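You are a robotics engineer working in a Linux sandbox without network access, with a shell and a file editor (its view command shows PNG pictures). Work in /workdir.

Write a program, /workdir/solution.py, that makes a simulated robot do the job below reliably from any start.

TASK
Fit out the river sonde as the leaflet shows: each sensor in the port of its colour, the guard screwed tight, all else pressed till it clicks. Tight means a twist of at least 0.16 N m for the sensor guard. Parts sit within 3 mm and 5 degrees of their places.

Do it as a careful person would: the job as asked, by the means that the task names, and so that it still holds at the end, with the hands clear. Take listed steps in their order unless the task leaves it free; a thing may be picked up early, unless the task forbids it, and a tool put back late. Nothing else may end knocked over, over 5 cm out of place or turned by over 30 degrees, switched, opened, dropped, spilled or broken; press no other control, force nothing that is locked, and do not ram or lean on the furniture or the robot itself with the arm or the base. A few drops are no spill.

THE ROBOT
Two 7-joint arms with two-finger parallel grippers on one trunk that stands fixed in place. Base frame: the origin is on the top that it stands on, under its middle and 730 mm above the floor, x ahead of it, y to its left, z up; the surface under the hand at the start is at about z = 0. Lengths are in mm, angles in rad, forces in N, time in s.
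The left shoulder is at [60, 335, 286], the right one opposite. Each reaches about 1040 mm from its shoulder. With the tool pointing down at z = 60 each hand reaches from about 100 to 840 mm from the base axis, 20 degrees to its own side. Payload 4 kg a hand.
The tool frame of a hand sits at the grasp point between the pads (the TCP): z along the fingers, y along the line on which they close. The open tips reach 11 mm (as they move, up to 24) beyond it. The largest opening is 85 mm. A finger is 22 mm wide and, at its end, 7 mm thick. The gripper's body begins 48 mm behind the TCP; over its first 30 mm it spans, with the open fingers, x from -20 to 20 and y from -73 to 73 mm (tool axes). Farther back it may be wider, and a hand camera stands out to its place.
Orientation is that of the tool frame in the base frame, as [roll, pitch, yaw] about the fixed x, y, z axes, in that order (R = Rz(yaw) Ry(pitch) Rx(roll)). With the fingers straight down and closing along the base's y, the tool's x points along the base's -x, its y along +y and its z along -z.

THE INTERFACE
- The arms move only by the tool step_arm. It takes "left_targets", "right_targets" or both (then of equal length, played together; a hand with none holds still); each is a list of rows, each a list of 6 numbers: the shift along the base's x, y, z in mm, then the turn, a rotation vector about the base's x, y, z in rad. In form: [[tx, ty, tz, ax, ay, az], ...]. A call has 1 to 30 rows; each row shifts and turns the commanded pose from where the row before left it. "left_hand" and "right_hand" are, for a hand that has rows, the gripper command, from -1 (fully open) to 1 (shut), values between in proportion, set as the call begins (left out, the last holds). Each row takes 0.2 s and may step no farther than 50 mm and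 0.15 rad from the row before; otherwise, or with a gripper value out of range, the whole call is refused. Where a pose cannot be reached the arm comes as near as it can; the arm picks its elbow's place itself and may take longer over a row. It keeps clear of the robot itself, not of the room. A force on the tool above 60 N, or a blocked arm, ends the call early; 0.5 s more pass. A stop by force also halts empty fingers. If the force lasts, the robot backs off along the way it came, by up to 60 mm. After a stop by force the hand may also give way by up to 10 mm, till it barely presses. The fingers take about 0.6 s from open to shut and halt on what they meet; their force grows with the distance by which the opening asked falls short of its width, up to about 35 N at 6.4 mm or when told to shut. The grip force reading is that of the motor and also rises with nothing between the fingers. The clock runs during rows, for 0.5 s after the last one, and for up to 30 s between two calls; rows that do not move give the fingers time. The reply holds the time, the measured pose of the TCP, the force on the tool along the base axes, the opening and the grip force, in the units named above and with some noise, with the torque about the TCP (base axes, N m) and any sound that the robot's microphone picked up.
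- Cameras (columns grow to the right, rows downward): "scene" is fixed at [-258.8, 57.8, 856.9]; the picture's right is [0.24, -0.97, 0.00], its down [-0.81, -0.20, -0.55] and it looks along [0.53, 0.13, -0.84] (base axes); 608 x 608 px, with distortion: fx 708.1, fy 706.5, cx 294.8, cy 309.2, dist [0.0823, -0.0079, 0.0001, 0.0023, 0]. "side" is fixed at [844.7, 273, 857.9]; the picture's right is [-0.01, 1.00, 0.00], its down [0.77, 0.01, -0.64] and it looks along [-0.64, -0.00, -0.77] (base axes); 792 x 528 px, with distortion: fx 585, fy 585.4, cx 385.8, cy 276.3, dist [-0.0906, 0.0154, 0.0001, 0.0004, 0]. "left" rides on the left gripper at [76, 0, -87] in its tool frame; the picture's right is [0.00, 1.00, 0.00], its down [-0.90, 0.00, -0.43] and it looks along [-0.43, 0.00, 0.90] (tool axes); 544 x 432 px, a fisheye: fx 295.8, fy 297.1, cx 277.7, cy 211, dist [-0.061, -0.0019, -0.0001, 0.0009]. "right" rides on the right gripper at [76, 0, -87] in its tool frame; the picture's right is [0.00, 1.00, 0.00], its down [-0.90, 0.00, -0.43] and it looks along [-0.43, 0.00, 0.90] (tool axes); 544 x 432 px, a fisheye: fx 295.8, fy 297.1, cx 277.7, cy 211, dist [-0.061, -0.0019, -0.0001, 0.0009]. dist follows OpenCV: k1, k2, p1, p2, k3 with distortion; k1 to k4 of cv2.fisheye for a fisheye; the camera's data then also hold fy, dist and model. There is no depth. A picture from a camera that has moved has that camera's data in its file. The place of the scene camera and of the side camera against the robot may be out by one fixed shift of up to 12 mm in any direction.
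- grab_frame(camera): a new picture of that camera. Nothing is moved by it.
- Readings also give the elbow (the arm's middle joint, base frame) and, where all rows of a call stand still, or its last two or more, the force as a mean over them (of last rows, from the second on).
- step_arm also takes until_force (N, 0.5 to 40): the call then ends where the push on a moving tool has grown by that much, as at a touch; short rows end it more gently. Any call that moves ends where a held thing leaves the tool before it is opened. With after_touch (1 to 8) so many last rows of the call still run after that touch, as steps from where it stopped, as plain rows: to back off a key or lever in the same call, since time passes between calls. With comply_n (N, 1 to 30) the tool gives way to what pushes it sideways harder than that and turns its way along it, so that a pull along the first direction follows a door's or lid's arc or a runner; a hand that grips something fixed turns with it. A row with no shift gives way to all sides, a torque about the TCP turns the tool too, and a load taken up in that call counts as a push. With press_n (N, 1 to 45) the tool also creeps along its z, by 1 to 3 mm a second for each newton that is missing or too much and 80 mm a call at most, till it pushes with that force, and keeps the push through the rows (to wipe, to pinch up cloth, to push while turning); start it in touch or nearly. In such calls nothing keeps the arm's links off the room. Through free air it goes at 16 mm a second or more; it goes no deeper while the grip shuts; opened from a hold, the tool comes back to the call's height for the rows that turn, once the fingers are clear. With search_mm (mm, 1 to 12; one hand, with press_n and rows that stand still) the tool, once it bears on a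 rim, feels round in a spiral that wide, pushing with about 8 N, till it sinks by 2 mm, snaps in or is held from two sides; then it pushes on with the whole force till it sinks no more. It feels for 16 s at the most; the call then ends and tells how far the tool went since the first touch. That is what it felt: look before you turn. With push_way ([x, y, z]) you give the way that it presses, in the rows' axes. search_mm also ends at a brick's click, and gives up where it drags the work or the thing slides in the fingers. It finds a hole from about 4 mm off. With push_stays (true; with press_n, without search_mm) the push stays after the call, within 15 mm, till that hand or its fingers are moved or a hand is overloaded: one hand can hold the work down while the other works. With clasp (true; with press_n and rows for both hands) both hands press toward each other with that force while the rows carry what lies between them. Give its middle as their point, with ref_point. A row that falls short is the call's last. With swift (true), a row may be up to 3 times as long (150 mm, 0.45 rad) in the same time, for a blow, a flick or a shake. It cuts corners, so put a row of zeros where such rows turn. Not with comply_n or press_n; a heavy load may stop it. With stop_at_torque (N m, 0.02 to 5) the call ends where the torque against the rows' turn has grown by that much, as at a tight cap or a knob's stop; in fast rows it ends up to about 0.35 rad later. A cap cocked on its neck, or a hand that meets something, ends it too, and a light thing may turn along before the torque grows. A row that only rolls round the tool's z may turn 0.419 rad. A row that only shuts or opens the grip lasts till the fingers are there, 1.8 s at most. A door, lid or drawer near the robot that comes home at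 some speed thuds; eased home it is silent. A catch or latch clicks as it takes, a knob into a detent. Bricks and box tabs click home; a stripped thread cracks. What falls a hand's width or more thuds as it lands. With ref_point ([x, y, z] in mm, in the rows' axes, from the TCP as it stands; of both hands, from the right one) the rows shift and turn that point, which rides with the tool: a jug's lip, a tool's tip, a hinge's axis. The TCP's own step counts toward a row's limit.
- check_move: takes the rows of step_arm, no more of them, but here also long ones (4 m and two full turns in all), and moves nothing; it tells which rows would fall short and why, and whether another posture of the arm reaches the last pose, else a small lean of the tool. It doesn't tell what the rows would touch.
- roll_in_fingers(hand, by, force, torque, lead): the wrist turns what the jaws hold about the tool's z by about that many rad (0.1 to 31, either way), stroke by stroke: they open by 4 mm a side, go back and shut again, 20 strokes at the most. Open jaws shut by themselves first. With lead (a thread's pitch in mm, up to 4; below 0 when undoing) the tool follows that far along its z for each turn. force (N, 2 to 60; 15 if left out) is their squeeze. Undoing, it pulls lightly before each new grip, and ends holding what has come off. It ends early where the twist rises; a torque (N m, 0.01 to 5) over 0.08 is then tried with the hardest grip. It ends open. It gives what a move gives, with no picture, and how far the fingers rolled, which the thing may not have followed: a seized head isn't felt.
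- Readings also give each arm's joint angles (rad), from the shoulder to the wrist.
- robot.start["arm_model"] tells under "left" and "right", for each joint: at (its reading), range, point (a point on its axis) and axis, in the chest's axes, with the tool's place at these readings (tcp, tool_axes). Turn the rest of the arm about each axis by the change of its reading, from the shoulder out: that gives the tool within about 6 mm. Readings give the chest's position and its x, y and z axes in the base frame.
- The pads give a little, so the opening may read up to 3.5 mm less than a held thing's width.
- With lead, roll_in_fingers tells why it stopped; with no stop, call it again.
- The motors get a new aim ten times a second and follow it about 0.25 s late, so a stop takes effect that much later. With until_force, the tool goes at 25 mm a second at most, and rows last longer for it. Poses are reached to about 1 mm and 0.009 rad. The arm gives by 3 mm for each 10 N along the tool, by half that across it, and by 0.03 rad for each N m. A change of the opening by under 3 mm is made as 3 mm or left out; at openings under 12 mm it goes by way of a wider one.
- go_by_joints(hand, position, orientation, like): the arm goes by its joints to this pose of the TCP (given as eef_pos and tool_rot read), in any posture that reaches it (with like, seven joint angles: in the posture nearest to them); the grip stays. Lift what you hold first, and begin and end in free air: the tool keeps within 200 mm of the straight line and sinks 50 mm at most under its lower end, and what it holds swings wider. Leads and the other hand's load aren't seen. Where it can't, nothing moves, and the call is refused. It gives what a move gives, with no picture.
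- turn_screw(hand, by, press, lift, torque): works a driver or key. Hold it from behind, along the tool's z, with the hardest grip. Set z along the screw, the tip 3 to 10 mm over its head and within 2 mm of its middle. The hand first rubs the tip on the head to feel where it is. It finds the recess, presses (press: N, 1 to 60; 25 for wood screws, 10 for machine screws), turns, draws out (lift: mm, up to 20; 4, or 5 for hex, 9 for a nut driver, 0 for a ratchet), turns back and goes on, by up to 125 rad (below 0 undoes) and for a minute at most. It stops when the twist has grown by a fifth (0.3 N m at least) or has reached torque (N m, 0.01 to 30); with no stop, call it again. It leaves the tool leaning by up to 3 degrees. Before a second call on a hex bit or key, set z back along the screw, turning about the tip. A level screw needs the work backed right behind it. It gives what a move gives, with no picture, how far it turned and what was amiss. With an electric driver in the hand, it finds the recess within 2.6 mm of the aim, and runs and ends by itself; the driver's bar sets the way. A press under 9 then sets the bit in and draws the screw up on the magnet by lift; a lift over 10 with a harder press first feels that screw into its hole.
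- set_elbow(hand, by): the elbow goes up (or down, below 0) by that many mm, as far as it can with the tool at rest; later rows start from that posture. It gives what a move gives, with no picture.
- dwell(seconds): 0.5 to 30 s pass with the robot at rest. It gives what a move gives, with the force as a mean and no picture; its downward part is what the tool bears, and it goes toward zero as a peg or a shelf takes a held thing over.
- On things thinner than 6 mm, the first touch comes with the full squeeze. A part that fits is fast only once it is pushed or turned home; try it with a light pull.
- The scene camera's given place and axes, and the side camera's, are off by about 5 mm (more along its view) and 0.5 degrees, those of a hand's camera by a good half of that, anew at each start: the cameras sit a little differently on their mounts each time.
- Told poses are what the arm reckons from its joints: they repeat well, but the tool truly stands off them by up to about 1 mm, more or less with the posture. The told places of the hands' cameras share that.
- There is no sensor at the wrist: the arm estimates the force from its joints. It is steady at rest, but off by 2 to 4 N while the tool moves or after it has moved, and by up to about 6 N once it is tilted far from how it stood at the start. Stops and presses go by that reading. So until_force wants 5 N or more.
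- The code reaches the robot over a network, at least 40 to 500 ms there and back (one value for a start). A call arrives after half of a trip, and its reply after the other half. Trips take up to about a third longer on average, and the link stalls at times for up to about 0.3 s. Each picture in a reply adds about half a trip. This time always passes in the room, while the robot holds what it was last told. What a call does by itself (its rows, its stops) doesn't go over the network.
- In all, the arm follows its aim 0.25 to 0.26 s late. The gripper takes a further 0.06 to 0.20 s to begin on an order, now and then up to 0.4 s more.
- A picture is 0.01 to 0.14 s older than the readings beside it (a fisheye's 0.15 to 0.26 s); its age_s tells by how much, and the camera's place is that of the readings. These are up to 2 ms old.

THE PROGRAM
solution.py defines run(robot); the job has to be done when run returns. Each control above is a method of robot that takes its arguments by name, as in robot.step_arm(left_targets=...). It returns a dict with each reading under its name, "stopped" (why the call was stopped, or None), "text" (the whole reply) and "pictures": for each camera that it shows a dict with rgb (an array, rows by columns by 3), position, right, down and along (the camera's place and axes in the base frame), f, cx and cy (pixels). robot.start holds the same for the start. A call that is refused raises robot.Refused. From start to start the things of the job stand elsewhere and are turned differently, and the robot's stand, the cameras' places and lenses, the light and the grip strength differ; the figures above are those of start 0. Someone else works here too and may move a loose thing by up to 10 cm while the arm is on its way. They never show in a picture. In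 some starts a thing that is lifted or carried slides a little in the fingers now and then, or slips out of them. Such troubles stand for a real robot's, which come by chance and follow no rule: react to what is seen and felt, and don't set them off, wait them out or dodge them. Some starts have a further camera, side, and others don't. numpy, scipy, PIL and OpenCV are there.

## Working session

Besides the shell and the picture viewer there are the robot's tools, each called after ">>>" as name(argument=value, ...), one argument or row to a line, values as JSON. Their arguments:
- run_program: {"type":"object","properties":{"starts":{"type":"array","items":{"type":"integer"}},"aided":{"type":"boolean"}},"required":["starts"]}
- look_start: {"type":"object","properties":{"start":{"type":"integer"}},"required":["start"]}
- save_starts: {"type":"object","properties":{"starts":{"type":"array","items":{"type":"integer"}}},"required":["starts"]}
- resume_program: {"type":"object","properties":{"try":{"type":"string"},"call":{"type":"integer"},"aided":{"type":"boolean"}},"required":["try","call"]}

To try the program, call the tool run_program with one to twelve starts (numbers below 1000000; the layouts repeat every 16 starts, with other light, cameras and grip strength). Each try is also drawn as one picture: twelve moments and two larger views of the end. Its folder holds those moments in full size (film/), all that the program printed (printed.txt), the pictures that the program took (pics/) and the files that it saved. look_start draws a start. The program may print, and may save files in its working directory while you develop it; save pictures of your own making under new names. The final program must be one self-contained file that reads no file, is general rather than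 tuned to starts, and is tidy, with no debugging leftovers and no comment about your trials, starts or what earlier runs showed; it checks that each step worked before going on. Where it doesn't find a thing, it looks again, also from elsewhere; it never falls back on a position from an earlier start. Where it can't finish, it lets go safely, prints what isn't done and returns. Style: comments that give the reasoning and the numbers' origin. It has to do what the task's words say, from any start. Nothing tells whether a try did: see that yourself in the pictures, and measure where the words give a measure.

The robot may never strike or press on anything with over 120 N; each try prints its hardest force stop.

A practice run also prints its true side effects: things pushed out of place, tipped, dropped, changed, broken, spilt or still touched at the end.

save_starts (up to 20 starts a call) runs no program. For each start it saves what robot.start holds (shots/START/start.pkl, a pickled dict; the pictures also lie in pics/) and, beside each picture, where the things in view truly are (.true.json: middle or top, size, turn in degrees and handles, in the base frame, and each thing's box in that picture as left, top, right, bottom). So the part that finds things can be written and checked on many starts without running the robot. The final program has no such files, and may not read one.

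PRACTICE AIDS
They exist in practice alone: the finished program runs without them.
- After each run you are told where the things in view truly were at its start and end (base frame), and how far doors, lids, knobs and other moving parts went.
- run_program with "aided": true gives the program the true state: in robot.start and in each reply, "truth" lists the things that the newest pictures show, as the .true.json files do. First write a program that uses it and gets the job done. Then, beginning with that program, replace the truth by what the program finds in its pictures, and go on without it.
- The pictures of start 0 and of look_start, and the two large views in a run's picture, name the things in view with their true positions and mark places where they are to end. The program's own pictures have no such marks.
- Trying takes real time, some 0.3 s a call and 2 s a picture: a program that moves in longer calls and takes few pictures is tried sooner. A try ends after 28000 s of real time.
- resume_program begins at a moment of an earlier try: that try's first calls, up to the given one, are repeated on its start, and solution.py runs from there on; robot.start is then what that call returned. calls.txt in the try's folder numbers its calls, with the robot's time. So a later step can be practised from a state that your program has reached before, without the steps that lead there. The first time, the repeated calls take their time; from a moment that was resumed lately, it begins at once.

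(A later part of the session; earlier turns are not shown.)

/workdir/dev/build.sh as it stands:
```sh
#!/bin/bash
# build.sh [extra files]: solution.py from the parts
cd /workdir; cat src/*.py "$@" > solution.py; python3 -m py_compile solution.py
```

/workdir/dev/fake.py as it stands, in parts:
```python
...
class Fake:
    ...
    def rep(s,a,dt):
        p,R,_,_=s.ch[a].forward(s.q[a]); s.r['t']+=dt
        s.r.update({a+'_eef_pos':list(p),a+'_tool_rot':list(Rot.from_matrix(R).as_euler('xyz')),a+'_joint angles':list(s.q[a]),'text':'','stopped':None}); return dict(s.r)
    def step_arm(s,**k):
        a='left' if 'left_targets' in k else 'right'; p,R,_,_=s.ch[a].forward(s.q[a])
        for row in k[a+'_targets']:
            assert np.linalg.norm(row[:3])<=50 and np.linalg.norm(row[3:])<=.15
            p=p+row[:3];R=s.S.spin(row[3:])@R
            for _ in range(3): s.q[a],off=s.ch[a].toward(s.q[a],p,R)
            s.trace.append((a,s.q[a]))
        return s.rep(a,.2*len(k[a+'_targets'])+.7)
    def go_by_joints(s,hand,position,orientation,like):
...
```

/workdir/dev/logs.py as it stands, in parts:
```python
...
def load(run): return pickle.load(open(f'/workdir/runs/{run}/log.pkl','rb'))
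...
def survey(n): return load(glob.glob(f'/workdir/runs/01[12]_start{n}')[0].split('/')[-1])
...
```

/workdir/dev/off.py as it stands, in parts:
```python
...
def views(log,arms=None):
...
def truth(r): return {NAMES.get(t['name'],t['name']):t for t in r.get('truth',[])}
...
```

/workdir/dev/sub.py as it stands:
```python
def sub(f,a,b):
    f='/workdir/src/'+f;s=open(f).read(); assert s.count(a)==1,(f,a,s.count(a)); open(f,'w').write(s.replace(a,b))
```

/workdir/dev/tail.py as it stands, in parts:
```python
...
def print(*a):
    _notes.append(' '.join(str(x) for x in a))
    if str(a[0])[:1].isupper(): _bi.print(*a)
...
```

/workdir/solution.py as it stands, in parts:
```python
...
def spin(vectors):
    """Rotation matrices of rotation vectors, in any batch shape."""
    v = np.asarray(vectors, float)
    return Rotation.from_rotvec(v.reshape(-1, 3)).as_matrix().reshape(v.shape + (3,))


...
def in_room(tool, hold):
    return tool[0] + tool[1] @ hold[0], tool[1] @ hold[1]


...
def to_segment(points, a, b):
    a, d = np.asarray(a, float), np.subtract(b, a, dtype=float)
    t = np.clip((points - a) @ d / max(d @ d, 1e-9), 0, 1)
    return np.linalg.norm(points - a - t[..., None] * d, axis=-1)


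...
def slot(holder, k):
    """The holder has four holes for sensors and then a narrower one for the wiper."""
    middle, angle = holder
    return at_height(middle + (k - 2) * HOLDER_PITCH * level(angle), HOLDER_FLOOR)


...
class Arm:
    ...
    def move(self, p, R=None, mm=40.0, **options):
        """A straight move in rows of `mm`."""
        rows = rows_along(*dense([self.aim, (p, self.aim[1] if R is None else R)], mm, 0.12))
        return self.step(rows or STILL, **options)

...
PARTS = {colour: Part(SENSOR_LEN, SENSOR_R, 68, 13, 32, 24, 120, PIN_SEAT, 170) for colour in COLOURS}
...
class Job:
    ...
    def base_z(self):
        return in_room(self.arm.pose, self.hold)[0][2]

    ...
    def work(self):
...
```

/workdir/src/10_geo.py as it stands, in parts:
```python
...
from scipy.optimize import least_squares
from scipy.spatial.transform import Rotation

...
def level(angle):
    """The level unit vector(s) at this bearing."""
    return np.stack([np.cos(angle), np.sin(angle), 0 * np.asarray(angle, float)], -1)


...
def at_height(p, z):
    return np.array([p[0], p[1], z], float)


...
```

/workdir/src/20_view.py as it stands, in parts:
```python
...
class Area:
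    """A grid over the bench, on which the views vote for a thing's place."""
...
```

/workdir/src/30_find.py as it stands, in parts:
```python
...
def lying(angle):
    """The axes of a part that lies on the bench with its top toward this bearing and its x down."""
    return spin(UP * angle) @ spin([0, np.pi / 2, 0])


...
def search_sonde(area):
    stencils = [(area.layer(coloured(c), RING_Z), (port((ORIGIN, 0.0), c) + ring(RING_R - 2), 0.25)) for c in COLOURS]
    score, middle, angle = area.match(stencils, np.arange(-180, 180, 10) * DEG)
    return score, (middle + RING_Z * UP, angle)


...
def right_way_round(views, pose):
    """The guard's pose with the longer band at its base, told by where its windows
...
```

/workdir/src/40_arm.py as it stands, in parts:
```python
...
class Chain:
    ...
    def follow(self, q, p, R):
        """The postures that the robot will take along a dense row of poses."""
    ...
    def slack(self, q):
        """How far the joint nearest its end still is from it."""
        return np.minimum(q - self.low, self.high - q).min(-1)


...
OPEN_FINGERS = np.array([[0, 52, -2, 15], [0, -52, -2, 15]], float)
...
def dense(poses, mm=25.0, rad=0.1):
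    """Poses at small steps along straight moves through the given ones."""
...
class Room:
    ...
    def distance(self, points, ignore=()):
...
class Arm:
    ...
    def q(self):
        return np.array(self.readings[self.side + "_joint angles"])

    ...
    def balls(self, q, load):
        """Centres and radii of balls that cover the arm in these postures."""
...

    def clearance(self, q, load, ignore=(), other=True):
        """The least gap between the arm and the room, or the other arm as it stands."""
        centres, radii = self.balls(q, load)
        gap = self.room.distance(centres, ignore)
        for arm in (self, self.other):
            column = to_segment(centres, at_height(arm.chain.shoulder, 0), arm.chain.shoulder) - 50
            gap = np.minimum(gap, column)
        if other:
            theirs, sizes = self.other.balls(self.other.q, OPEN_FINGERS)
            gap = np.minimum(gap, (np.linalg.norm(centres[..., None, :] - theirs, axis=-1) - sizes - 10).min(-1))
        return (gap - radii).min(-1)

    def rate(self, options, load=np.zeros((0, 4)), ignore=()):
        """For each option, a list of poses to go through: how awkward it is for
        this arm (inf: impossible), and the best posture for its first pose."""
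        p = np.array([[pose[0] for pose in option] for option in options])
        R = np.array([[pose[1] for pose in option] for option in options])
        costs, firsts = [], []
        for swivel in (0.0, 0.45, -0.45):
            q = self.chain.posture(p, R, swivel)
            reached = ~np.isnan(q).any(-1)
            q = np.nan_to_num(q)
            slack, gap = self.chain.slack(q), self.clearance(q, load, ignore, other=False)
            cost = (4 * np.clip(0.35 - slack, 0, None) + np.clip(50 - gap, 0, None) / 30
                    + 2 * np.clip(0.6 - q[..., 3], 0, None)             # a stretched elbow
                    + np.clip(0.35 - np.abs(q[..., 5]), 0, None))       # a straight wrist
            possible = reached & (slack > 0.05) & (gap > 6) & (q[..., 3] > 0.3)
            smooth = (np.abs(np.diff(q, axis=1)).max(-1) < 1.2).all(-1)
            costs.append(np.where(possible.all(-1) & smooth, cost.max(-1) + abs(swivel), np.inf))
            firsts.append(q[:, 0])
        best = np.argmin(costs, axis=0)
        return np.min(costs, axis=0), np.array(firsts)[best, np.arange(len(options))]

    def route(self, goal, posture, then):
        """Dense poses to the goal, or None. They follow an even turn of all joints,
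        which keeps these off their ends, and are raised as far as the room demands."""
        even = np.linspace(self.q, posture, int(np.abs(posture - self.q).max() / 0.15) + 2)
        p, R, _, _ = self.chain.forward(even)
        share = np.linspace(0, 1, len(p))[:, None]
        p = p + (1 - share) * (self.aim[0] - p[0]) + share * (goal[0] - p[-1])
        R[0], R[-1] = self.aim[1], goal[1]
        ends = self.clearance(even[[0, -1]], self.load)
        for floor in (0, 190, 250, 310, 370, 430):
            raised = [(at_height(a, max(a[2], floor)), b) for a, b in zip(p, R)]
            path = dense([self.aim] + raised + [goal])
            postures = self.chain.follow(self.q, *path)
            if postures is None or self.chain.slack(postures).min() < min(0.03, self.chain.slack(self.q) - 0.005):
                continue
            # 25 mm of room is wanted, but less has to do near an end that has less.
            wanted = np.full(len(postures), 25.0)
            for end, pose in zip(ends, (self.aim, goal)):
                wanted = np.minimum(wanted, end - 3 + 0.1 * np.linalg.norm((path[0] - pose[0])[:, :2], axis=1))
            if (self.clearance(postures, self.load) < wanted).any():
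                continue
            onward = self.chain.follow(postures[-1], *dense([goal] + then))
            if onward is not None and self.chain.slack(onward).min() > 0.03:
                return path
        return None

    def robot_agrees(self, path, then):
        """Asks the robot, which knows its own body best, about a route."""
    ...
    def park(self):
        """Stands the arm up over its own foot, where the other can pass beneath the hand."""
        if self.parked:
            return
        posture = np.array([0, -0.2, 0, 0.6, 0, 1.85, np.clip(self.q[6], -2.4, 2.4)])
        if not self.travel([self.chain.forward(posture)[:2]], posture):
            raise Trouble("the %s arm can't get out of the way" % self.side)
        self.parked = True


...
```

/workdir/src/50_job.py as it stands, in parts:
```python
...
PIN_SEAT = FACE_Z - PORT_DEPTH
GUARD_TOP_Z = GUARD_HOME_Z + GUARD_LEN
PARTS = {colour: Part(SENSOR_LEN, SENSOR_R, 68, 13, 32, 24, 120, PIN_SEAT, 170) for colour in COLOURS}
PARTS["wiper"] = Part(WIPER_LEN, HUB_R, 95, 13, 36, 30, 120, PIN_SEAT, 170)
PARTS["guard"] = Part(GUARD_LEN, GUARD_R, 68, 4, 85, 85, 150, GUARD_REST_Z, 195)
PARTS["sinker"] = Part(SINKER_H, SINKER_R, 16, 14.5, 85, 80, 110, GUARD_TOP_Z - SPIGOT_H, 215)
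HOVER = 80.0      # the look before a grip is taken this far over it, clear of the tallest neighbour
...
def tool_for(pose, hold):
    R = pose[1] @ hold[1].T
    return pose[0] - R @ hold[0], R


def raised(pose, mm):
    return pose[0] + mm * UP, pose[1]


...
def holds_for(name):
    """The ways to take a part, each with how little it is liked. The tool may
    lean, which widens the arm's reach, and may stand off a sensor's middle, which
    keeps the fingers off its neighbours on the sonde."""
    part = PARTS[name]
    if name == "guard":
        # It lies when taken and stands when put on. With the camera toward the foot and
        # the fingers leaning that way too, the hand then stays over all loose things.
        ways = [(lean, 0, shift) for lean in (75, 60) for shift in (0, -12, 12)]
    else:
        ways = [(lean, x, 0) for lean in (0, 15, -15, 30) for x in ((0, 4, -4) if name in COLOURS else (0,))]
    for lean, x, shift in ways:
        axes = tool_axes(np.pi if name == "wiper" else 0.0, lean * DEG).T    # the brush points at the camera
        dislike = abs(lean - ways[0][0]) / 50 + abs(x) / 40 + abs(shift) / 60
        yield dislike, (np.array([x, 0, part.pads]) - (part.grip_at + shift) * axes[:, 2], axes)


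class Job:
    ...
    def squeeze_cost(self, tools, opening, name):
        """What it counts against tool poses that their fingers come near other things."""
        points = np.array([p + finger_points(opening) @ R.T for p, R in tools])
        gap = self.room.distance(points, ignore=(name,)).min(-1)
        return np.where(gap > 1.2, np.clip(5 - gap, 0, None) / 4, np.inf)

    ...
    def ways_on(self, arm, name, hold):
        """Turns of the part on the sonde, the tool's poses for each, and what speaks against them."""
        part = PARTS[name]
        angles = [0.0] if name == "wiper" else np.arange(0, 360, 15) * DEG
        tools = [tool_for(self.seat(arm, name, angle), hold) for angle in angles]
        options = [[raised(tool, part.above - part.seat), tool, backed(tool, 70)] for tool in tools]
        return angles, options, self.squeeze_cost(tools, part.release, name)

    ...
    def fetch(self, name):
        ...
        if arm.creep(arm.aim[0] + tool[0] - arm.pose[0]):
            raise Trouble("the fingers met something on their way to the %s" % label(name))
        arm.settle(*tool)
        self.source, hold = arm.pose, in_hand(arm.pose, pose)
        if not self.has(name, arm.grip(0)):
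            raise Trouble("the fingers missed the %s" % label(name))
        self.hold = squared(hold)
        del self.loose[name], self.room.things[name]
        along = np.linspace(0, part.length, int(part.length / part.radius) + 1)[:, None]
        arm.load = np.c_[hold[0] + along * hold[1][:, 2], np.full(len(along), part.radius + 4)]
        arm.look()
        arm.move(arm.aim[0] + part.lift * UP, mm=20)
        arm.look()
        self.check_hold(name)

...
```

```bash
cd /workdir; grep -h -E "touch|push" runs/014*/notes.txt | awk '{print $2,$3,$4,$5}' | sort | tr '\n' ';'; cat dev/replay.py; python3 -c "
import sys;sys.path.insert(0,'dev')
from logs import *
L=load('014_start26')
for t in L[0][2]['truth']: print(t)
"
```

```text
push blue -0.0 True;push blue -0.0 True;push blue -0.0 True;push blue -0.2 True;push blue -0.4 True;push blue -0.4 True;push blue -2.4 False;push blue 0.2 True;push blue 0.3 True;push blue 0.7 True;push green -0.0 True;push green -0.2 True;push green 0.0 True;push green 0.1 True;push green 0.4 True;push green 0.5 True;push red -0.3 True;push red -0.7 True;push red 0.1 True;push red 0.2 True;push red 0.2 True;push red 0.2 True;push red 0.3 True;push red 0.3 True;push red 1.2 True;push red 1.3 True;push sinker -9.6 True;push wiper -1.1 True;push wiper -2.6 True;push wiper -2.9 False;push wiper -3.0 False;push wiper -3.2 False;push wiper -3.3 False;push yellow -0.4 True;push yellow 0.1 True;push yellow 0.1 True;push yellow 0.1 True;push yellow 0.2 True;push yellow 0.2 True;push yellow 0.2 True;push yellow 0.2 True;push yellow 0.3 True;push yellow 0.5 True;touch blue 1.0 ;touch blue 1.0 ;touch blue 1.1 ;touch blue 1.1 ;touch blue 1.2 ;touch blue 1.3 ;touch blue 1.4 ;touch blue 1.4 ;touch blue 13.5 ;touch blue 2.1 ;touch blue 6.7 ;touch blue 7.0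 ;touch green 1.1 ;touch green 1.2 ;touch green 1.6 ;touch green 1.9 ;touch green 10.1 ;touch green 9.9 ;touch guard -4.6 ;touch red 1.4 ;touch red 1.4 ;touch red 1.4 ;touch red 1.5 ;touch red 1.7 ;touch red 10.0 ;touch red 2.3 ;touch red 2.4 ;touch red 9.7 ;touch red 9.9 ;touch sinker 1.6 ;touch wiper -3.1 ;touch wiper 0.8 ;touch wiper 10.0 ;touch wiper 10.1 ;touch wiper 10.1 ;touch wiper 11.9 ;touch wiper 6.9 ;touch wiper 7.5 ;touch wiper 7.5 ;touch wiper 7.6 ;touch wiper 8.0 ;touch wiper 8.2 ;touch wiper 9.3 ;touch wiper 9.9 ;touch wiper 9.9 ;touch yellow 1.1 ;touch yellow 1.2 ;touch yellow 1.3 ;touch yellow 1.3 ;touch yellow 1.3 ;touch yellow 1.5 ;touch yellow 1.5 ;touch yellow 1.5 ;touch yellow 1.6 ;touch yellow 10.1 ;from off import *
import importlib.util,io,contextlib
class End(Exception): pass
class Replay:
    class Refused(Exception): pass
    def __init__(s,log): s.log=[e for e in log]; s.i=0; s.start=log[0][2]
    def __getattr__(s,n):
        def f(**k):
            s.i+=1
            if s.i>=len(s.log) or s.log[s.i][0]!=n: raise End(f'{s.i} {n}')
            r=s.log[s.i][2]
            if 'refused' in r: raise s.Refused(r['refused'])
            return r
        return f
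    def truth(s):
        for j in range(s.i,-1,-1):
            if 'truth' in s.log[j][2]: return truth(s.log[j][2])
def module(run):
    p=f'/workdir/runs/{run}/solution.py'
    import os
    if not os.path.exists(p): p='/workdir/dev/versions/'+run[:3]+'.py'
    sp=importlib.util.spec_from_file_location('old',p);m=importlib.util.module_from_spec(sp);sp.loader.exec_module(m);return m
{'name': 'pH sensor', 'centre': [304.0, 349.0, 47.0], 'size': [12.0, 12.0, 80.0], 'yaw': -123.0, 'tilt': 0, 'foot_top_z': [7.0, 87.0]}
{'name': 'conductivity sensor', 'centre': [348.0, 416.0, 47.0], 'size': [12.0, 12.0, 80.0], 'yaw': -123.0, 'tilt': 0, 'foot_top_z': [7.0, 87.0]}
{'name': 'optical sensor', 'centre': [283.0, 315.0, 47.0], 'size': [12.0, 12.0, 80.0], 'yaw': -123.0, 'tilt': 0, 'foot_top_z': [7.0, 87.0]}
{'name': 'turbidity sensor', 'centre': [326.0, 383.0, 47.0], 'size': [12.0, 12.0, 80.0], 'yaw': -123.0, 'tilt': 0, 'foot_top_z': [7.0, 87.0]}
{'name': 'sensor wiper', 'centre': [268.0, 277.0, 58.0], 'size': [14.0, 28.0, 102.0], 'yaw': -123.0, 'tilt': 1, 'foot_top_z': [7.0, 109.0]}
{'name': 'sensor guard', 'centre': [191.0, 36.0, 29.0], 'size': [58.0, 58.0, 122.0], 'yaw': -31.0, 'tilt': 90, 'foot_top_z': [0.0, 58.0]}
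{'name': 'steel sinker', 'centre': [294.0, -250.0, 13.0], 'size': [58.0, 58.0, 25.0], 'yaw': -57.0, 'tilt': 0, 'foot_top_z': [0.0, 25.0]}
{'name': 'sonde leaflet', 'centre': [500.0, 58.0, 133.0], 'size': [420.0, 193.0, 265.0], 'yaw': -93.0, 'tilt': 0, 'foot_top_z': [0.0, 265.0]}
{'name': 'seal packet', 'centre': [590.0, 590.0, 20.0], 'size': [110.0, 80.0, 40.0], 'yaw': -86.0, 'tilt': 0, 'foot_top_z': [0.0, 40.0]}
{'name': 'sensor holder', 'centre': [304.0, 349.0, 19.0], 'size': [196.0, 44.0, 37.0], 'yaw': -123.0, 'tilt': 0, 'foot_top_z': [0.0, 37.0]}
```

```bash
cd /workdir/dev; cat > lay.py <<'EOF'
from off import *
import pickle
out={}
for n in range(16):
    L=survey(n);T=truth(L[0][2]);V=views(L)[:10]
    for e in L:
        for k,v in truth(e[2]).items(): T.setdefault(k,v)
    s,(m,an)=S.search_sonde(S.Area(V,(280,30),(130,200),20,cell=3))
    tl=T['leaflet'];ti=S.level((tl['yaw']+90)*S.DEG);tf=np.array(tl['centre'])*[1,1,0]-96*ti
    g=T['guard'];pose=(np.array(g['centre'])-61*S.level(g['yaw']*S.DEG),S.lying(g['yaw']*S.DEG))
    ev,p2=S.right_way_round(V,pose)
    out[n]=dict(sonde=(m,an),leaflet=(tf,ti),holder=(np.r_[T['holder']['centre'][:2],0.],T['holder']['yaw']*S.DEG),guard=p2,sinker=(np.r_[T['sinker']['centre'][:2],0.],np.eye(3)),packet=T.get('seal packet'))
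    print(n,'sonde',m[:2],round(an/S.DEG),'leaf',tl['centre'][:2],tl['yaw'],'holder',T['holder']['centre'][:2],T['holder']['yaw'],'guard',g['centre'][:2],g['yaw'],'flip' if p2 is not pose else '',round(ev,3),'sinker',T['sinker']['centre'][:2],'packet',T.get('seal packet',{}).get('centre'),L[0][2]['chest position'])
pickle.dump(out,open('layouts.pkl','wb'))
EOF
python3 lay.py; python3 -c "
import pickle,numpy as np
np.set_printoptions(precision=2,suppress=True)
for n in (0,1,5):
    s=pickle.load(open(f'/workdir/shots/{n}/start.pkl','rb'));print(s['arm_model']['right']['range'],s['arm_model']['right']['point'][:2],s['right_eef_pos'],s['left_eef_pos'])
"
```

```text
0 sonde [283. 113.] -50 leaf [530.0, -27.0] -127.0 holder [385.0, 262.0] -141.0 guard [242.0, -20.0] 90.0  0.013 sinker [37.0, 138.0] packet None [-0.1, -0.0, 285.9]
1 sonde [271.  29.] 0 leaf [572.0, 60.0] -91.0 holder [310.0, 187.0] -68.0 guard [157.0, -95.0] 34.0 flip 0.121 sinker [374.0, -169.0] packet None [0.0, 0.0, 285.7]
2 sonde [220.  32.] 0 leaf [485.0, -50.0] -87.0 holder [234.0, 239.0] -69.0 guard [85.0, -130.0] 178.0 flip 0.069 sinker [283.0, -187.0] packet [540.0, 490.0, 20.0] [-0.1, 0.2, 286.1]
3 sonde [ 220. -121.] 0 leaf [498.0, -172.0] -87.0 holder [312.0, 111.0] -64.0 guard [294.0, -291.0] -119.0 flip 0.054 sinker [68.0, -160.0] packet [540.0, 340.0, 20.0] [-0.1, -0.0, 285.8]
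4 sonde [319.  80.] 0 leaf [583.0, 12.0] -92.0 holder [239.0, 145.0] -117.0 guard [220.0, -146.0] 52.0 flip 0.066 sinker [419.0, -123.0] packet [640.0, 540.0, 20.0] [0.1, 0.1, 285.7]
5 sonde [223.  80.] 0 leaf [437.0, 183.0] -79.0 holder [195.0, 330.0] -98.0 guard [184.0, -26.0] -178.0 flip 0.114 sinker [198.0, -129.0] packet [540.0, 540.0, 20.0] [0.1, -0.1, 285.8]
6 sonde [283. 113.] -50 leaf [436.0, -134.0] -138.0 holder [489.0, 184.0] -157.0 guard [262.0, -18.0] -148.0 flip 0.083 sinker [130.0, 156.0] packet None [-0.1, 0.1, 285.7]
7 sonde [322.  80.] 0 leaf [615.0, 41.0] -88.0 holder [400.0, 317.0] -70.0 guard [445.0, 27.0] 85.0 flip 0.015 sinker [379.0, -150.0] packet [640.0, 540.0, 20.0] [-0.0, -0.0, 285.7]
8 sonde [286. 113.] -40 leaf [444.0, -77.0] -138.0 holder [325.0, 231.0] -167.0 guard [197.0, -21.0] -89.0 flip 0.029 sinker [72.0, 148.0] packet None [-0.2, 0.1, 285.7]
9 sonde [223. -19.] 0 leaf [508.0, -10.0] -95.0 holder [130.0, 141.0] -68.0 guard [270.0, 122.0] -77.0 flip 0.008 sinker [280.0, -152.0] packet [540.0, 440.0, 20.0] [0.1, -0.0, 285.9]
10 sonde [271. 128.] 0 leaf [500.0, 58.0] -93.0 holder [304.0, 349.0] -123.0 guard [191.0, 36.0] -31.0  0.021 sinker [294.0, -250.0] packet [590.0, 590.0, 20.0] [0.1, 0.1, 285.7]
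11 sonde [271.  29.] 0 leaf [573.0, 58.0] -91.0 holder [272.0, 249.0] -60.0 guard [251.0, -297.0] 179.0 flip 0.007 sinker [237.0, -72.0] packet [590.0, 490.0, 20.0] [0.0, -0.0, 285.9]
12 sonde [220. -19.] 0 leaf [484.0, -107.0] -98.0 holder [184.0, 210.0] -65.0 guard [259.0, -184.0] 59.0 flip 0.031 sinker [134.0, -228.0] packet [540.0, 440.0, 20.0] [-0.1, 0.1, 285.7]
13 sonde [319.  80.] 0 leaf [604.0, 139.0] -91.0 holder [221.0, 171.0] -110.0 guard [419.0, 59.0] 76.0 flip 0.015 sinker [436.0, -135.0] packet [640.0, 540.0, 20.0] [-0.1, 0.2, 285.8]
14 sonde [220. -22.] 0 leaf [485.0, -78.0] -85.0 holder [152.0, 170.0] -75.0 guard [171.0, -177.0] 131.0 flip 0.052 sinker [311.0, -166.0] packet [540.0, 440.0, 20.0] [0.0, 0.0, 285.7]
15 sonde [271.  29.] 0 leaf [525.0, 37.0] -95.0 holder [337.0, 231.0] -85.0 guard [133.0, 59.0] 10.0 flip 0.042 sinker [178.0, -205.0] packet [590.0, 490.0, 20.0] [-0.0, -0.1, 285.8]
[[-3.05433, 3.05433], [-2.19911, 2.19911], [-3.05433, 3.05433], [0.03491, 2.53073], [-3.05433, 3.05433], [-2.04204, 2.04204], [-3.05433, 3.05433]] [[60.0, -330.0, -128.3], [64.0, -333.6, 0.0]] [375.1, 18.8, 301.2] [419.1, 559.2, 361.1]
[[-3.05433, 3.05433], [-2.19911, 2.19911], [-3.05433, 3.05433], [0.03491, 2.53073], [-3.05433, 3.05433], [-2.04204, 2.04204], [-3.05433, 3.05433]] [[60.0, -330.0, -128.3], [60.4, -335.4, 0.0]] [443.3, -121.3, 289.8] [389.8, 244.6, 350.4]
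[[-3.05433, 3.05433], [-2.19911, 2.19911], [-3.05433, 3.05433], [0.03491, 2.53073], [-3.05433, 3.05433], [-2.04204, 2.04204], [-3.05433, 3.05433]] [[60.0, -330.0, -128.3], [64.0, -333.6, 0.0]] [375.2, 33.5, 252.0] [383.7, 495.1, 327.9]
```

```bash
cd /workdir/dev; cp ../solution.py versions/014b.py; cat > kin.py <<'EOF'
"""The whole job on a kinematic stand-in, perception stubbed: do the routes exist?"""
import sys,pickle,time,types,numpy as np
sys.path[:0]=['/workdir','/workdir/dev']
import solution as S
from fake import Fake
np.set_printoptions(precision=2,suppress=True,linewidth=170)
LAY=pickle.load(open('/workdir/dev/layouts.pkl','rb'))
for n in (0,8,10):
    b,R=LAY[n]['guard'];LAY[n]['guard']=(b+122*R[:,2],R@np.diag([1.,-1,-1]))
def foot(L):
    "capsules (a,b,r) of the things"
    m=L['sonde'][0];f,i=L['leaflet'];y=np.cross(S.UP,i);g,R=L['guard']
    return dict(sonde=[(m-20*S.level(L['sonde'][1]+np.pi/2),m+20*S.level(L['sonde'][1]+np.pi/2),60)],leaflet=[(f+d*i-190*y,f+d*i+190*y,25) for d in(22,60,100,140)],
      holder=[(S.slot(L['holder'],0),S.slot(L['holder'],4),26)],guard=[(g+20*R[:,2],g+102*R[:,2],33)],sinker=[(L['sinker'][0],L['sinker'][0],29)],
      trunk=[(np.array([0,0,0.]),np.array([0,0,0.]),65)],cols=[(np.array([60,s,0.]),np.array([60,s,0.]),75) for s in(335,-335)])
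def free(L,name,gap=12):
    F=foot(L);P=np.vstack([np.linspace(a,b,20) for a,b,r in F[name]])[:,:2];r0=F[name][0][2]
    m,an=L['sonde'];d=(P-m[:2])@S.level(an)[:2]
    return d.min()>-210 and all((S.to_segment(P,a[:2],b[:2])-r-r0).min()>gap for k in F if k!=name for a,b,r in F[k])
def layout(n):
    L=dict(LAY[n%16])
    if n<16: return L
    g=np.random.default_rng(n)
    for name in g.permutation(['holder','guard','sinker'])[:1 if n<1000 else 3]:
        for _ in range(200):
            M=dict(L);d=g.uniform(30,100)*S.level(g.uniform(0,6.3))
            if name=='holder': M[name]=(L[name][0]+d,L[name][1]+g.uniform(-.3,.3))
            elif name=='sinker': M[name]=(L[name][0]+d,L[name][1])
            else:
                b,R=L[name];R2=S.spin(S.UP*g.uniform(-3.1,3.1)*(n>=1000))@R;M[name]=(b+61*R[:,2]+d-61*R2[:,2],R2)
            if free(M,name): L=M;break
    return L
class V:
    def __init__(s,p,arm): s.arm=arm;s.tool=arm.pose;s.place=S.in_room(s.tool,arm.camera)[0]
class Ar:
    def __init__(s,*a,**k): pass
def play(n,verbose=False):
    L=layout(n);F=Fake(S,n%16);msgs=[]
    S.print=lambda *a:(msgs.append(' '.join(map(str,a))) if str(a[0])[0].isupper() else None)
    S.View=V;S.Area=Ar;S.Job.area=lambda *a,**k:None
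    S.search_sonde=lambda a:(1,L['sonde']);S.search_leaflet=lambda a,b:(1,L['leaflet']);S.search_holder=lambda a,b:(1,L['holder'])
    S.sort_sensors=lambda a,h:['green','red','blue','yellow']
    S.search_guard=lambda a:(1,L['guard']);S.search_sinker=lambda a:(1,L['sinker']);S.right_way_round=lambda v,p:(1,p)
    def cal(arm,v,s): arm.sonde=L['sonde'];return 1
    S.calibrate=cal
    S.Job.sight=lambda s,name,*a,**k:s.loose[name]
    S.fit_part=lambda name,views,pose,*a,**k:(1,pose,np.zeros(6))
    S.Job.has=staticmethod(lambda n,o:True)
    def lower(s,z,force,mm):
        s.arm.move(s.arm.aim[0]+(max(z,S.PARTS[s.cur].seat)-s.base_z())*S.UP);s.arm.clicked=force>15;return z<S.PARTS[s.cur].seat
    S.Job.lower=lower
    if not hasattr(S.Job,'_att'): S.Job._att=S.Job.attempt
    def att(s,name,*a): s.cur=name;r=s._att(name,*a);arms.append(s.arm.side[0]);return r
    S.Job.attempt=att;arms=[]
    S.Job.screw_down=lambda s,*a:None;S.Job.guard_height=lambda s,*a:68
    job=S.Job(F);t=time.time()
    try: job.work();ok='ok'
    except S.Trouble as e: ok='FAIL '+str(e)
    return job,F,f"{n} {ok} {''.join(arms)} t={F.r['t']:.0f} jumps={F.jumps} cpu={time.time()-t:.0f} {msgs or ''}"
def one(n): return play(n)[2]
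if __name__=='__main__':
    from multiprocessing import Pool
    ns=[]
    for a in sys.argv[1:]: ns+=list(range(*map(int,a.split(':')))) if ':' in a else [int(a)]
    with Pool(2) as p:
        for r in p.imap(one,ns): print(r[:400],flush=True)
EOF
cat >> fake.py <<'EOF'
    def roll_in_fingers(s,hand,**k): r=s.rep(hand,50); r['stopped']='x'; return r
EOF
python3 - <<'EOF'
import re
s=open('/workdir/dev/fake.py').read()
s=s.replace("return s.rep(a,.2*len(k[a+'_targets'])+.7)","r=s.rep(a,.2*len(k[a+'_targets'])+.7);r[a+'_ft_torque']=[0,0,1]\n        if 'stop_at_torque' in k: r['stopped']='x'\n        return r")
open('/workdir/dev/fake.py','w').write(s)
EOF
export OMP_NUM_THREADS=1 OPENBLAS_NUM_THREADS=1; ./build.sh; time python3 kin.py 0:16
```

```text
0 FAIL the green sensor could not be fitted rrr t=208 jumps=4 cpu=5 ['Trouble: neither arm can take the green sensor', 'Trouble: neither arm can take the green sensor', 'Trouble: neither arm can take the green sensor']
1 ok rrrrrlll t=323 jumps=2 cpu=4 
2 ok rrrrrlll t=347 jumps=3 cpu=4 ['Trouble: the right arm finds no way there']
3 ok rrllllll t=336 jumps=3 cpu=5 
4 ok rrrrrlll t=321 jumps=2 cpu=4 
5 FAIL the green sensor could not be fitted rrr t=199 jumps=3 cpu=4 ['Trouble: neither arm can take the green sensor', 'Trouble: neither arm can take the green sensor', 'Trouble: neither arm can take the green sensor']
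6 FAIL the green sensor could not be fitted rrr t=200 jumps=3 cpu=4 ['Trouble: neither arm can take the green sensor', 'Trouble: neither arm can take the green sensor', 'Trouble: neither arm can take the green sensor']
7 ok llllllll t=338 jumps=2 cpu=4 
8 FAIL the right arm can't get out of the way  t=20 jumps=2 cpu=0 
9 ok rrrrrrrr t=328 jumps=4 cpu=5 ['Trouble: the right arm finds no way there']
10 ok rrrlrrrl t=367 jumps=2 cpu=4 
11 ok rrrrrlll t=338 jumps=4 cpu=4 ['Trouble: the right arm finds no way there']
12 FAIL the green sensor could not be fitted rrr t=175 jumps=2 cpu=4 ['Trouble: neither arm can take the green sensor', 'Trouble: neither arm can take the green sensor', 'Trouble: neither arm can take the green sensor']
13 ok rrrrrrrr t=313 jumps=2 cpu=4 
14 ok rrrrrlll t=359 jumps=3 cpu=5 
15 ok rrrllrrl t=342 jumps=2 cpu=4 
real	0m35.660s
user	1m6.141s
sys	0m0.431s
```

```bash
cd /workdir/dev; python3 - <<'EOF'
from sub import sub
sub('40_arm.py','''    def clearance(self, q, load, ignore=(), other=True):
        """The least gap between the arm and the room, or the other arm as it stands."""
        centres, radii = self.balls(q, load)
        gap = self.room.distance(centres, ignore)
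        for arm in (self, self.other):
            column = to_segment(centres, at_height(arm.chain.shoulder, 0), arm.chain.shoulder) - 50
            gap = np.minimum(gap, column)
        if other:
            theirs, sizes = self.other.balls(self.other.q, OPEN_FINGERS)
            gap = np.minimum(gap, (np.linalg.norm(centres[..., None, :] - theirs, axis=-1) - sizes - 10).min(-1))
        return (gap - radii).min(-1)
''','''    def clearance(self, q, load, ignore=(), other_q=None):
        """The least gap between the arm and the room, the shoulders' columns and the other arm."""
        centres, radii = self.balls(q, load)
        gap = self.room.distance(centres, ignore)
        for arm in (self, self.other):
            column = to_segment(centres, at_height(arm.chain.shoulder, 0), arm.chain.shoulder) - 50
            gap = np.minimum(gap, column)
        theirs, sizes = self.other.balls(self.other.q if other_q is None else other_q, OPEN_FINGERS)
        gap = np.minimum(gap, (cdist(centres.reshape(-1, 3), theirs) - sizes - 25).min(-1).reshape(gap.shape))
        return (gap - radii).min(-1)

    def rest(self):
        """The posture to wait in: upright over its own foot, so that the other arm can
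        pass beneath the hand, which is turned inward if a wall is near."""
        inward = -np.sign(self.chain.shoulder[1]) * self.chain.signs[0]
        for turn in (0.0, 0.3, 0.6):
            posture = np.array([inward * turn, -0.25, 0, 0.6, 0, 1.85, np.clip(self.q[6], -2.4, 2.4)])
            centres, radii = self.balls(posture, OPEN_FINGERS)
            if (self.room.distance(centres) - radii).min() > 28:
                break
        return posture
''')
sub('40_arm.py','''        costs, firsts = [], []
''','''        costs, firsts, waiting = [], [], self.other.rest()
''')
sub('40_arm.py','ignore, other=False)','ignore, waiting)')
sub('40_arm.py','''        """Stands the arm up over its own foot, where the other can pass beneath the hand."""
        if self.parked:
            return
        posture = np.array([0, -0.2, 0, 0.6, 0, 1.85, np.clip(self.q[6], -2.4, 2.4)])
        if not''','''        posture = self.rest()
        if not self.parked and not''')
sub('10_geo.py','from scipy.spatial.transform','from scipy.spatial.distance import cdist\nfrom scipy.spatial.transform')
sub('40_arm.py','''        ends = self.clearance(even[[0, -1]], self.load)
        for floor in (0, 190, 250, 310, 370, 430):''','''        ends, best = self.clearance(even[[0, -1]], self.load), (-np.inf, None)
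        for floor in (0, 190, 225, 260, 300, 340, 385, 430):''')
sub('40_arm.py','''            # 25 mm of room is wanted, but less has to do near an end that has less.
            wanted = np.full(len(postures), 25.0)
            for end, pose in zip(ends, (self.aim, goal)):
                wanted = np.minimum(wanted, end - 3 + 0.1 * np.linalg.norm((path[0] - pose[0])[:, :2], axis=1))
            if (self.clearance(postures, self.load) < wanted).any():
                continue
            onward = self.chain.follow(postures[-1], *dense([goal] + then))
            if onward is not None and self.chain.slack(onward).min() > 0.03:
                return path
        return None
''','''            # 25 mm of room is wanted, but less has to do near an end that has less.
            wanted, gap = np.full(len(postures), 25.0), self.clearance(postures, self.load)
            for end, pose in zip(ends, (self.aim, goal)):
                wanted = np.minimum(wanted, end - 3 + 0.1 * np.linalg.norm((path[0] - pose[0])[:, :2], axis=1))
            onward = self.chain.follow(postures[-1], *dense([goal] + then))
            if onward is None or self.chain.slack(onward).min() < 0.03 or (gap < np.minimum(wanted, 6)).any():
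                continue
            if (gap >= wanted).all():
                return path
            best = max(best, ((gap - wanted).min(), path), key=lambda b: b[0])
        return best[1]
''')
sub('50_job.py','''PIN_SEAT, 170) for colour''','''PIN_SEAT, 180) for colour''')
sub('50_job.py','''120, PIN_SEAT, 170)
''','''120, PIN_SEAT, 180)
''')
sub('50_job.py','GUARD_REST_Z, 195)','GUARD_REST_Z, 205)')
sub('50_job.py','SPIGOT_H, 215)','SPIGOT_H, 230)')
sub('50_job.py','''        along = np.linspace(0, part.length, int(part.length / part.radius) + 1)[:, None]
''','''        inset = min(0.8 * part.radius, part.length / 2)
        along = np.linspace(inset, part.length - inset, int(part.length / part.radius) + 1)[:, None]
''')
sub('50_job.py','for lean in (75, 60) for shift','for lean in (75, 60, 90, -75, -60, -90) for shift')
sub('50_job.py','dislike = abs(lean - ways[0][0]) / 50','dislike = abs(abs(lean) - ways[0][0]) / 50 + 0.2 * (lean < -45)')
EOF
export OMP_NUM_THREADS=1 OPENBLAS_NUM_THREADS=1; ./build.sh; time python3 kin.py 0:16
cat > k2.py <<'EOF'
from kin import *
n=int(sys.argv[1]);job,F,r=play(n);print(r[:100]);name=job.cur
print(job.loose[name],job.sonde)
pose=job.loose[name];part=S.PARTS[name]
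turns = [np.eye(3)] if name in ("guard", "wiper") else S.spin(np.arange(0, 360, 20)[:, None] * S.DEG * S.UP)
for arm in job.arms:
    for d,hold in S.holds_for(name):
        _,ways,ag=job.ways_on(arm,name,hold);c=arm.rate(ways,ignore=(name,))[0]
        tools=[S.tool_for((pose[0],pose[1]@t),hold) for t in turns];op=[[S.raised(t,S.HOVER),t,S.raised(t,part.lift)] for t in tools]
        c2=arm.rate(op,ignore=(name,))[0];sq=job.squeeze_cost(tools,part.wide,name)
        print(arm.side,round(d,2),hold[0],'put: sq',np.isfinite(ag).sum(),'rate',np.isfinite(c).sum(),'both',np.isfinite(c+ag).sum(),'| take: sq',np.isfinite(sq).sum(),'rate',np.isfinite(c2).sum(),'both',np.isfinite(c2+sq).sum())
EOF
python3 k2.py 5
```

```text
0 ok rlllrllr t=371 jumps=2 cpu=6 
1 ok rrrrrlll t=328 jumps=2 cpu=5 
2 ok rrrrrlll t=346 jumps=2 cpu=6 
3 ok rrllllll t=336 jumps=2 cpu=6 
4 ok rrrrrlll t=325 jumps=2 cpu=6 
5 FAIL the green sensor could not be fitted rrr t=196 jumps=2 cpu=4 ['Trouble: neither arm can take the green sensor', 'Trouble: neither arm can take the green sensor', 'Trouble: neither arm can take the green sensor']
6 ok rllllllr t=359 jumps=2 cpu=7 
7 ok llllllll t=335 jumps=2 cpu=6 
8 ok rrrrrllr t=339 jumps=2 cpu=9 
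9 ok rrrrrrrl t=332 jumps=3 cpu=5 
10 ok rrrlrrrl t=373 jumps=2 cpu=5 
11 ok rrrrrlll t=328 jumps=2 cpu=7 
12 FAIL the green sensor could not be fitted rrr t=179 jumps=2 cpu=4 ['Trouble: neither arm can take the green sensor', 'Trouble: neither arm can take the green sensor', 'Trouble: neither arm can take the green sensor']
13 ok rrrrrrrr t=315 jumps=2 cpu=5 
14 ok rrrrrlll t=350 jumps=2 cpu=6 
15 ok rrrllrrl t=350 jumps=2 cpu=5 
5 FAIL the green sensor could not be fitted rrr t=196 jumps=2 cpu=4 ['Trouble: neither arm can take 
(array([206.13, 409.22,   7.  ]), array([[ 0.99,  0.14,  0.  ],
       [-0.14,  0.99,  0.  ],
       [ 0.  ,  0.  ,  1.  ]])) (array([223.,  80.,  84.]), np.float64(0.0))
right 0.0 [ 0.  0. 81.] put: sq 0 rate 24 both 0 | take: sq 18 rate 0 both 0
right 0.1 [ 4.  0. 81.] put: sq 1 rate 24 both 1 | take: sq 18 rate 0 both 0
right 0.1 [-4.  0. 81.] put: sq 1 rate 24 both 1 | take: sq 18 rate 0 both 0
right 0.3 [17.6   0.   78.68] put: sq 0 rate 24 both 0 | take: sq 18 rate 3 both 3
right 0.4 [21.6   0.   78.68] put: sq 0 rate 24 both 0 | take: sq 18 rate 3 both 3
right 0.4 [13.6   0.   78.68] put: sq 0 rate 24 both 0 | take: sq 18 rate 3 both 3
right 0.3 [-17.6    0.    78.68] put: sq 0 rate 24 both 0 | take: sq 18 rate 4 both 4
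right 0.4 [-13.6    0.    78.68] put: sq 0 rate 24 both 0 | take: sq 18 rate 4 both 4
right 0.4 [-21.6    0.    78.68] put: sq 0 rate 24 both 0 | take: sq 18 rate 4 both 4
right 0.6 [34.    0.   71.89] put: sq 0 rate 24 both 0 | take: sq 18 rate 4 both 4
right 0.7 [38.    0.   71.89] put: sq 0 rate 24 both 0 | take: sq 18 rate 4 both 4
right 0.7 [30.    0.   71.89] put: sq 0 rate 24 both 0 | take: sq 18 rate 4 both 4
left 0.0 [ 0.  0. 81.] put: sq 0 rate 24 both 0 | take: sq 18 rate 0 both 0
left 0.1 [ 4.  0. 81.] put: sq 1 rate 24 both 1 | take: sq 18 rate 0 both 0
left 0.1 [-4.  0. 81.] put: sq 1 rate 24 both 1 | take: sq 18 rate 0 both 0
left 0.3 [17.6   0.   78.68] put: sq 0 rate 24 both 0 | take: sq 18 rate 5 both 5
left 0.4 [21.6   0.   78.68] put: sq 0 rate 24 both 0 | take: sq 18 rate 5 both 5
left 0.4 [13.6   0.   78.68] put: sq 0 rate 24 both 0 | take: sq 18 rate 5 both 5
left 0.3 [-17.6    0.    78.68] put: sq 0 rate 24 both 0 | take: sq 18 rate 5 both 5
left 0.4 [-13.6    0.    78.68] put: sq 0 rate 24 both 0 | take: sq 18 rate 5 both 5
left 0.4 [-21.6    0.    78.68] put: sq 0 rate 24 both 0 | take: sq 18 rate 4 both 4
left 0.6 [34.    0.   71.89] put: sq 0 rate 19 both 0 | take: sq 18 rate 8 both 8
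left 0.7 [38.    0.   71.89] put: sq 0 rate 19 both 0 | take: sq 18 rate 8 both 8
left 0.7 [30.    0.   71.89] put: sq 0 rate 19 both 0 | take: sq 18 rate 8 both 8/workdir/solution.py:678: UserWarning: Gimbal lock detected. Setting third angle to zero since it is not possible to uniquely determine all angles.
  reply = getattr(self.robot, name)(**arguments)
/workdir/solution.py:678: UserWarning: Gimbal lock detected. Setting third angle to zero since it is not possible to uniquely determine all angles.
  reply = getattr(self.robot, name)(**arguments)

real	0m49.436s
user	1m32.256s
sys	0m0.660s
```

```bash
cd /workdir/dev; python3 - <<'EOF'
from sub import sub
sub('50_job.py','(75, 60, 90, -75, -60, -90)','(75, 60, 87, -75, -60, -87)')
sub('50_job.py','for lean in (0, 15, -15, 30) for x in ((0, 4, -4)','for lean in (0, 15, -15, 30, -30) for x in ((0, 4, -4, 7, -7)')
EOF
export OMP_NUM_THREADS=1 OPENBLAS_NUM_THREADS=1; ./build.sh; time python3 kin.py 0:96 | cut -c1-250 | grep -v -E "ok [rl]+ t=[0-9]+ jumps=[0-9]+ cpu=[0-9]+ $"
```

```text
90 FAIL the guard could not be fitted rrrlr t=258 jumps=2 cpu=10 ['Trouble: neither arm can take the guard', 'Trouble: neither arm can take the guard', 'Trouble: neither arm can take the guard']
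real	7m6.324s
user	13m58.135s
sys	0m4.364s
```

```bash
cd /workdir/dev; export OMP_NUM_THREADS=1 OPENBLAS_NUM_THREADS=1; python3 k2.py 90 | head -24; python3 -c "
from kin import *
L=layout(90);print(L)"; (python3 kin.py 1000:1064 > kin1000.txt 2>&1 &) 
```

```text
90 FAIL the guard could not be fitted rrrlr t=258 jumps=2 cpu=12 ['Trouble: neither arm can take the
(array([165.33,  49.56,  29.  ]), array([[ 0.  , -0.52, -0.86],
       [-0.  , -0.86,  0.52],
       [-1.  ,  0.  , -0.  ]])) (array([271., 128.,  84.]), np.float64(0.0))
right 0.0 [65.68  0.   21.6 ] put: sq 24 rate 2 both 2 | take: sq 1 rate 0 both 0
right 0.2 [54.09  0.   18.49] put: sq 24 rate 3 both 3 | take: sq 1 rate 0 both 0
right 0.2 [77.27  0.   24.71] put: sq 24 rate 3 both 3 | take: sq 1 rate 0 both 0
right 0.3 [58.89  0.   38.  ] put: sq 24 rate 5 both 5 | take: sq 1 rate 0 both 0
right 0.5 [48.5  0.  32. ] put: sq 24 rate 5 both 5 | take: sq 1 rate 0 both 0
right 0.5 [69.28  0.   44.  ] put: sq 24 rate 5 both 5 | take: sq 1 rate 0 both 0
right 0.24 [67.91  0.    7.56] put: sq 24 rate 1 both 1 | take: sq 1 rate 0 both 0
right 0.44 [55.92  0.    6.93] put: sq 24 rate 2 both 2 | take: sq 1 rate 0 both 0
right 0.44 [79.89  0.    8.19] put: sq 24 rate 1 both 1 | take: sq 1 rate 0 both 0
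right 0.2 [-65.68   0.    21.6 ] put: sq 24 rate 1 both 1 | take: sq 0 rate 0 both 0
right 0.4 [-54.09   0.    18.49] put: sq 24 rate 2 both 2 | take: sq 0 rate 0 both 0
right 0.4 [-77.27   0.    24.71] put: sq 24 rate 2 both 2 | take: sq 0 rate 0 both 0
right 0.5 [-58.89   0.    38.  ] put: sq 24 rate 5 both 5 | take: sq 0 rate 0 both 0
right 0.7 [-48.5   0.   32. ] put: sq 24 rate 5 both 5 | take: sq 0 rate 0 both 0
right 0.7 [-69.28   0.    44.  ] put: sq 24 rate 5 both 5 | take: sq 0 rate 0 both 0
right 0.44 [-67.91   0.     7.56] put: sq 24 rate 0 both 0 | take: sq 0 rate 0 both 0
right 0.64 [-55.92   0.     6.93] put: sq 24 rate 1 both 1 | take: sq 0 rate 0 both 0
right 0.64 [-79.89   0.     8.19] put: sq 24 rate 0 both 0 | take: sq 0 rate 0 both 0
left 0.0 [65.68  0.   21.6 ] put: sq 24 rate 5 both 5 | take: sq 1 rate 0 both 0
left 0.2 [54.09  0.   18.49] put: sq 24 rate 5 both 5 | take: sq 1 rate 0 both 0
{'sonde': (array([271., 128.,  84.]), np.float64(0.0)), 'leaflet': (array([404.13,  63.02,   0.  ]), array([ 1.  , -0.05, -0.  ])), 'holder': (array([304., 349.,   0.]), -2.1467549799530254), 'guard': (array([165.33,  49.56,  29.  ]), array([[ 0.  , -0.52, -0.86],
       [-0.  , -0.86,  0.52],
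       [-1.  ,  0.  , -0.  ]])), 'sinker': (array([ 294., -250.,    0.]), array([[1., 0., 0.],
       [0., 1., 0.],
       [0., 0., 1.]])), 'packet': {'name': 'seal packet', 'centre': [590.0, 590.0, 20.0], 'size': [110.0, 80.0, 40.0], 'yaw': -86.0, 'tilt': 0, 'foot_top_z': [0.0, 40.0]}}
```

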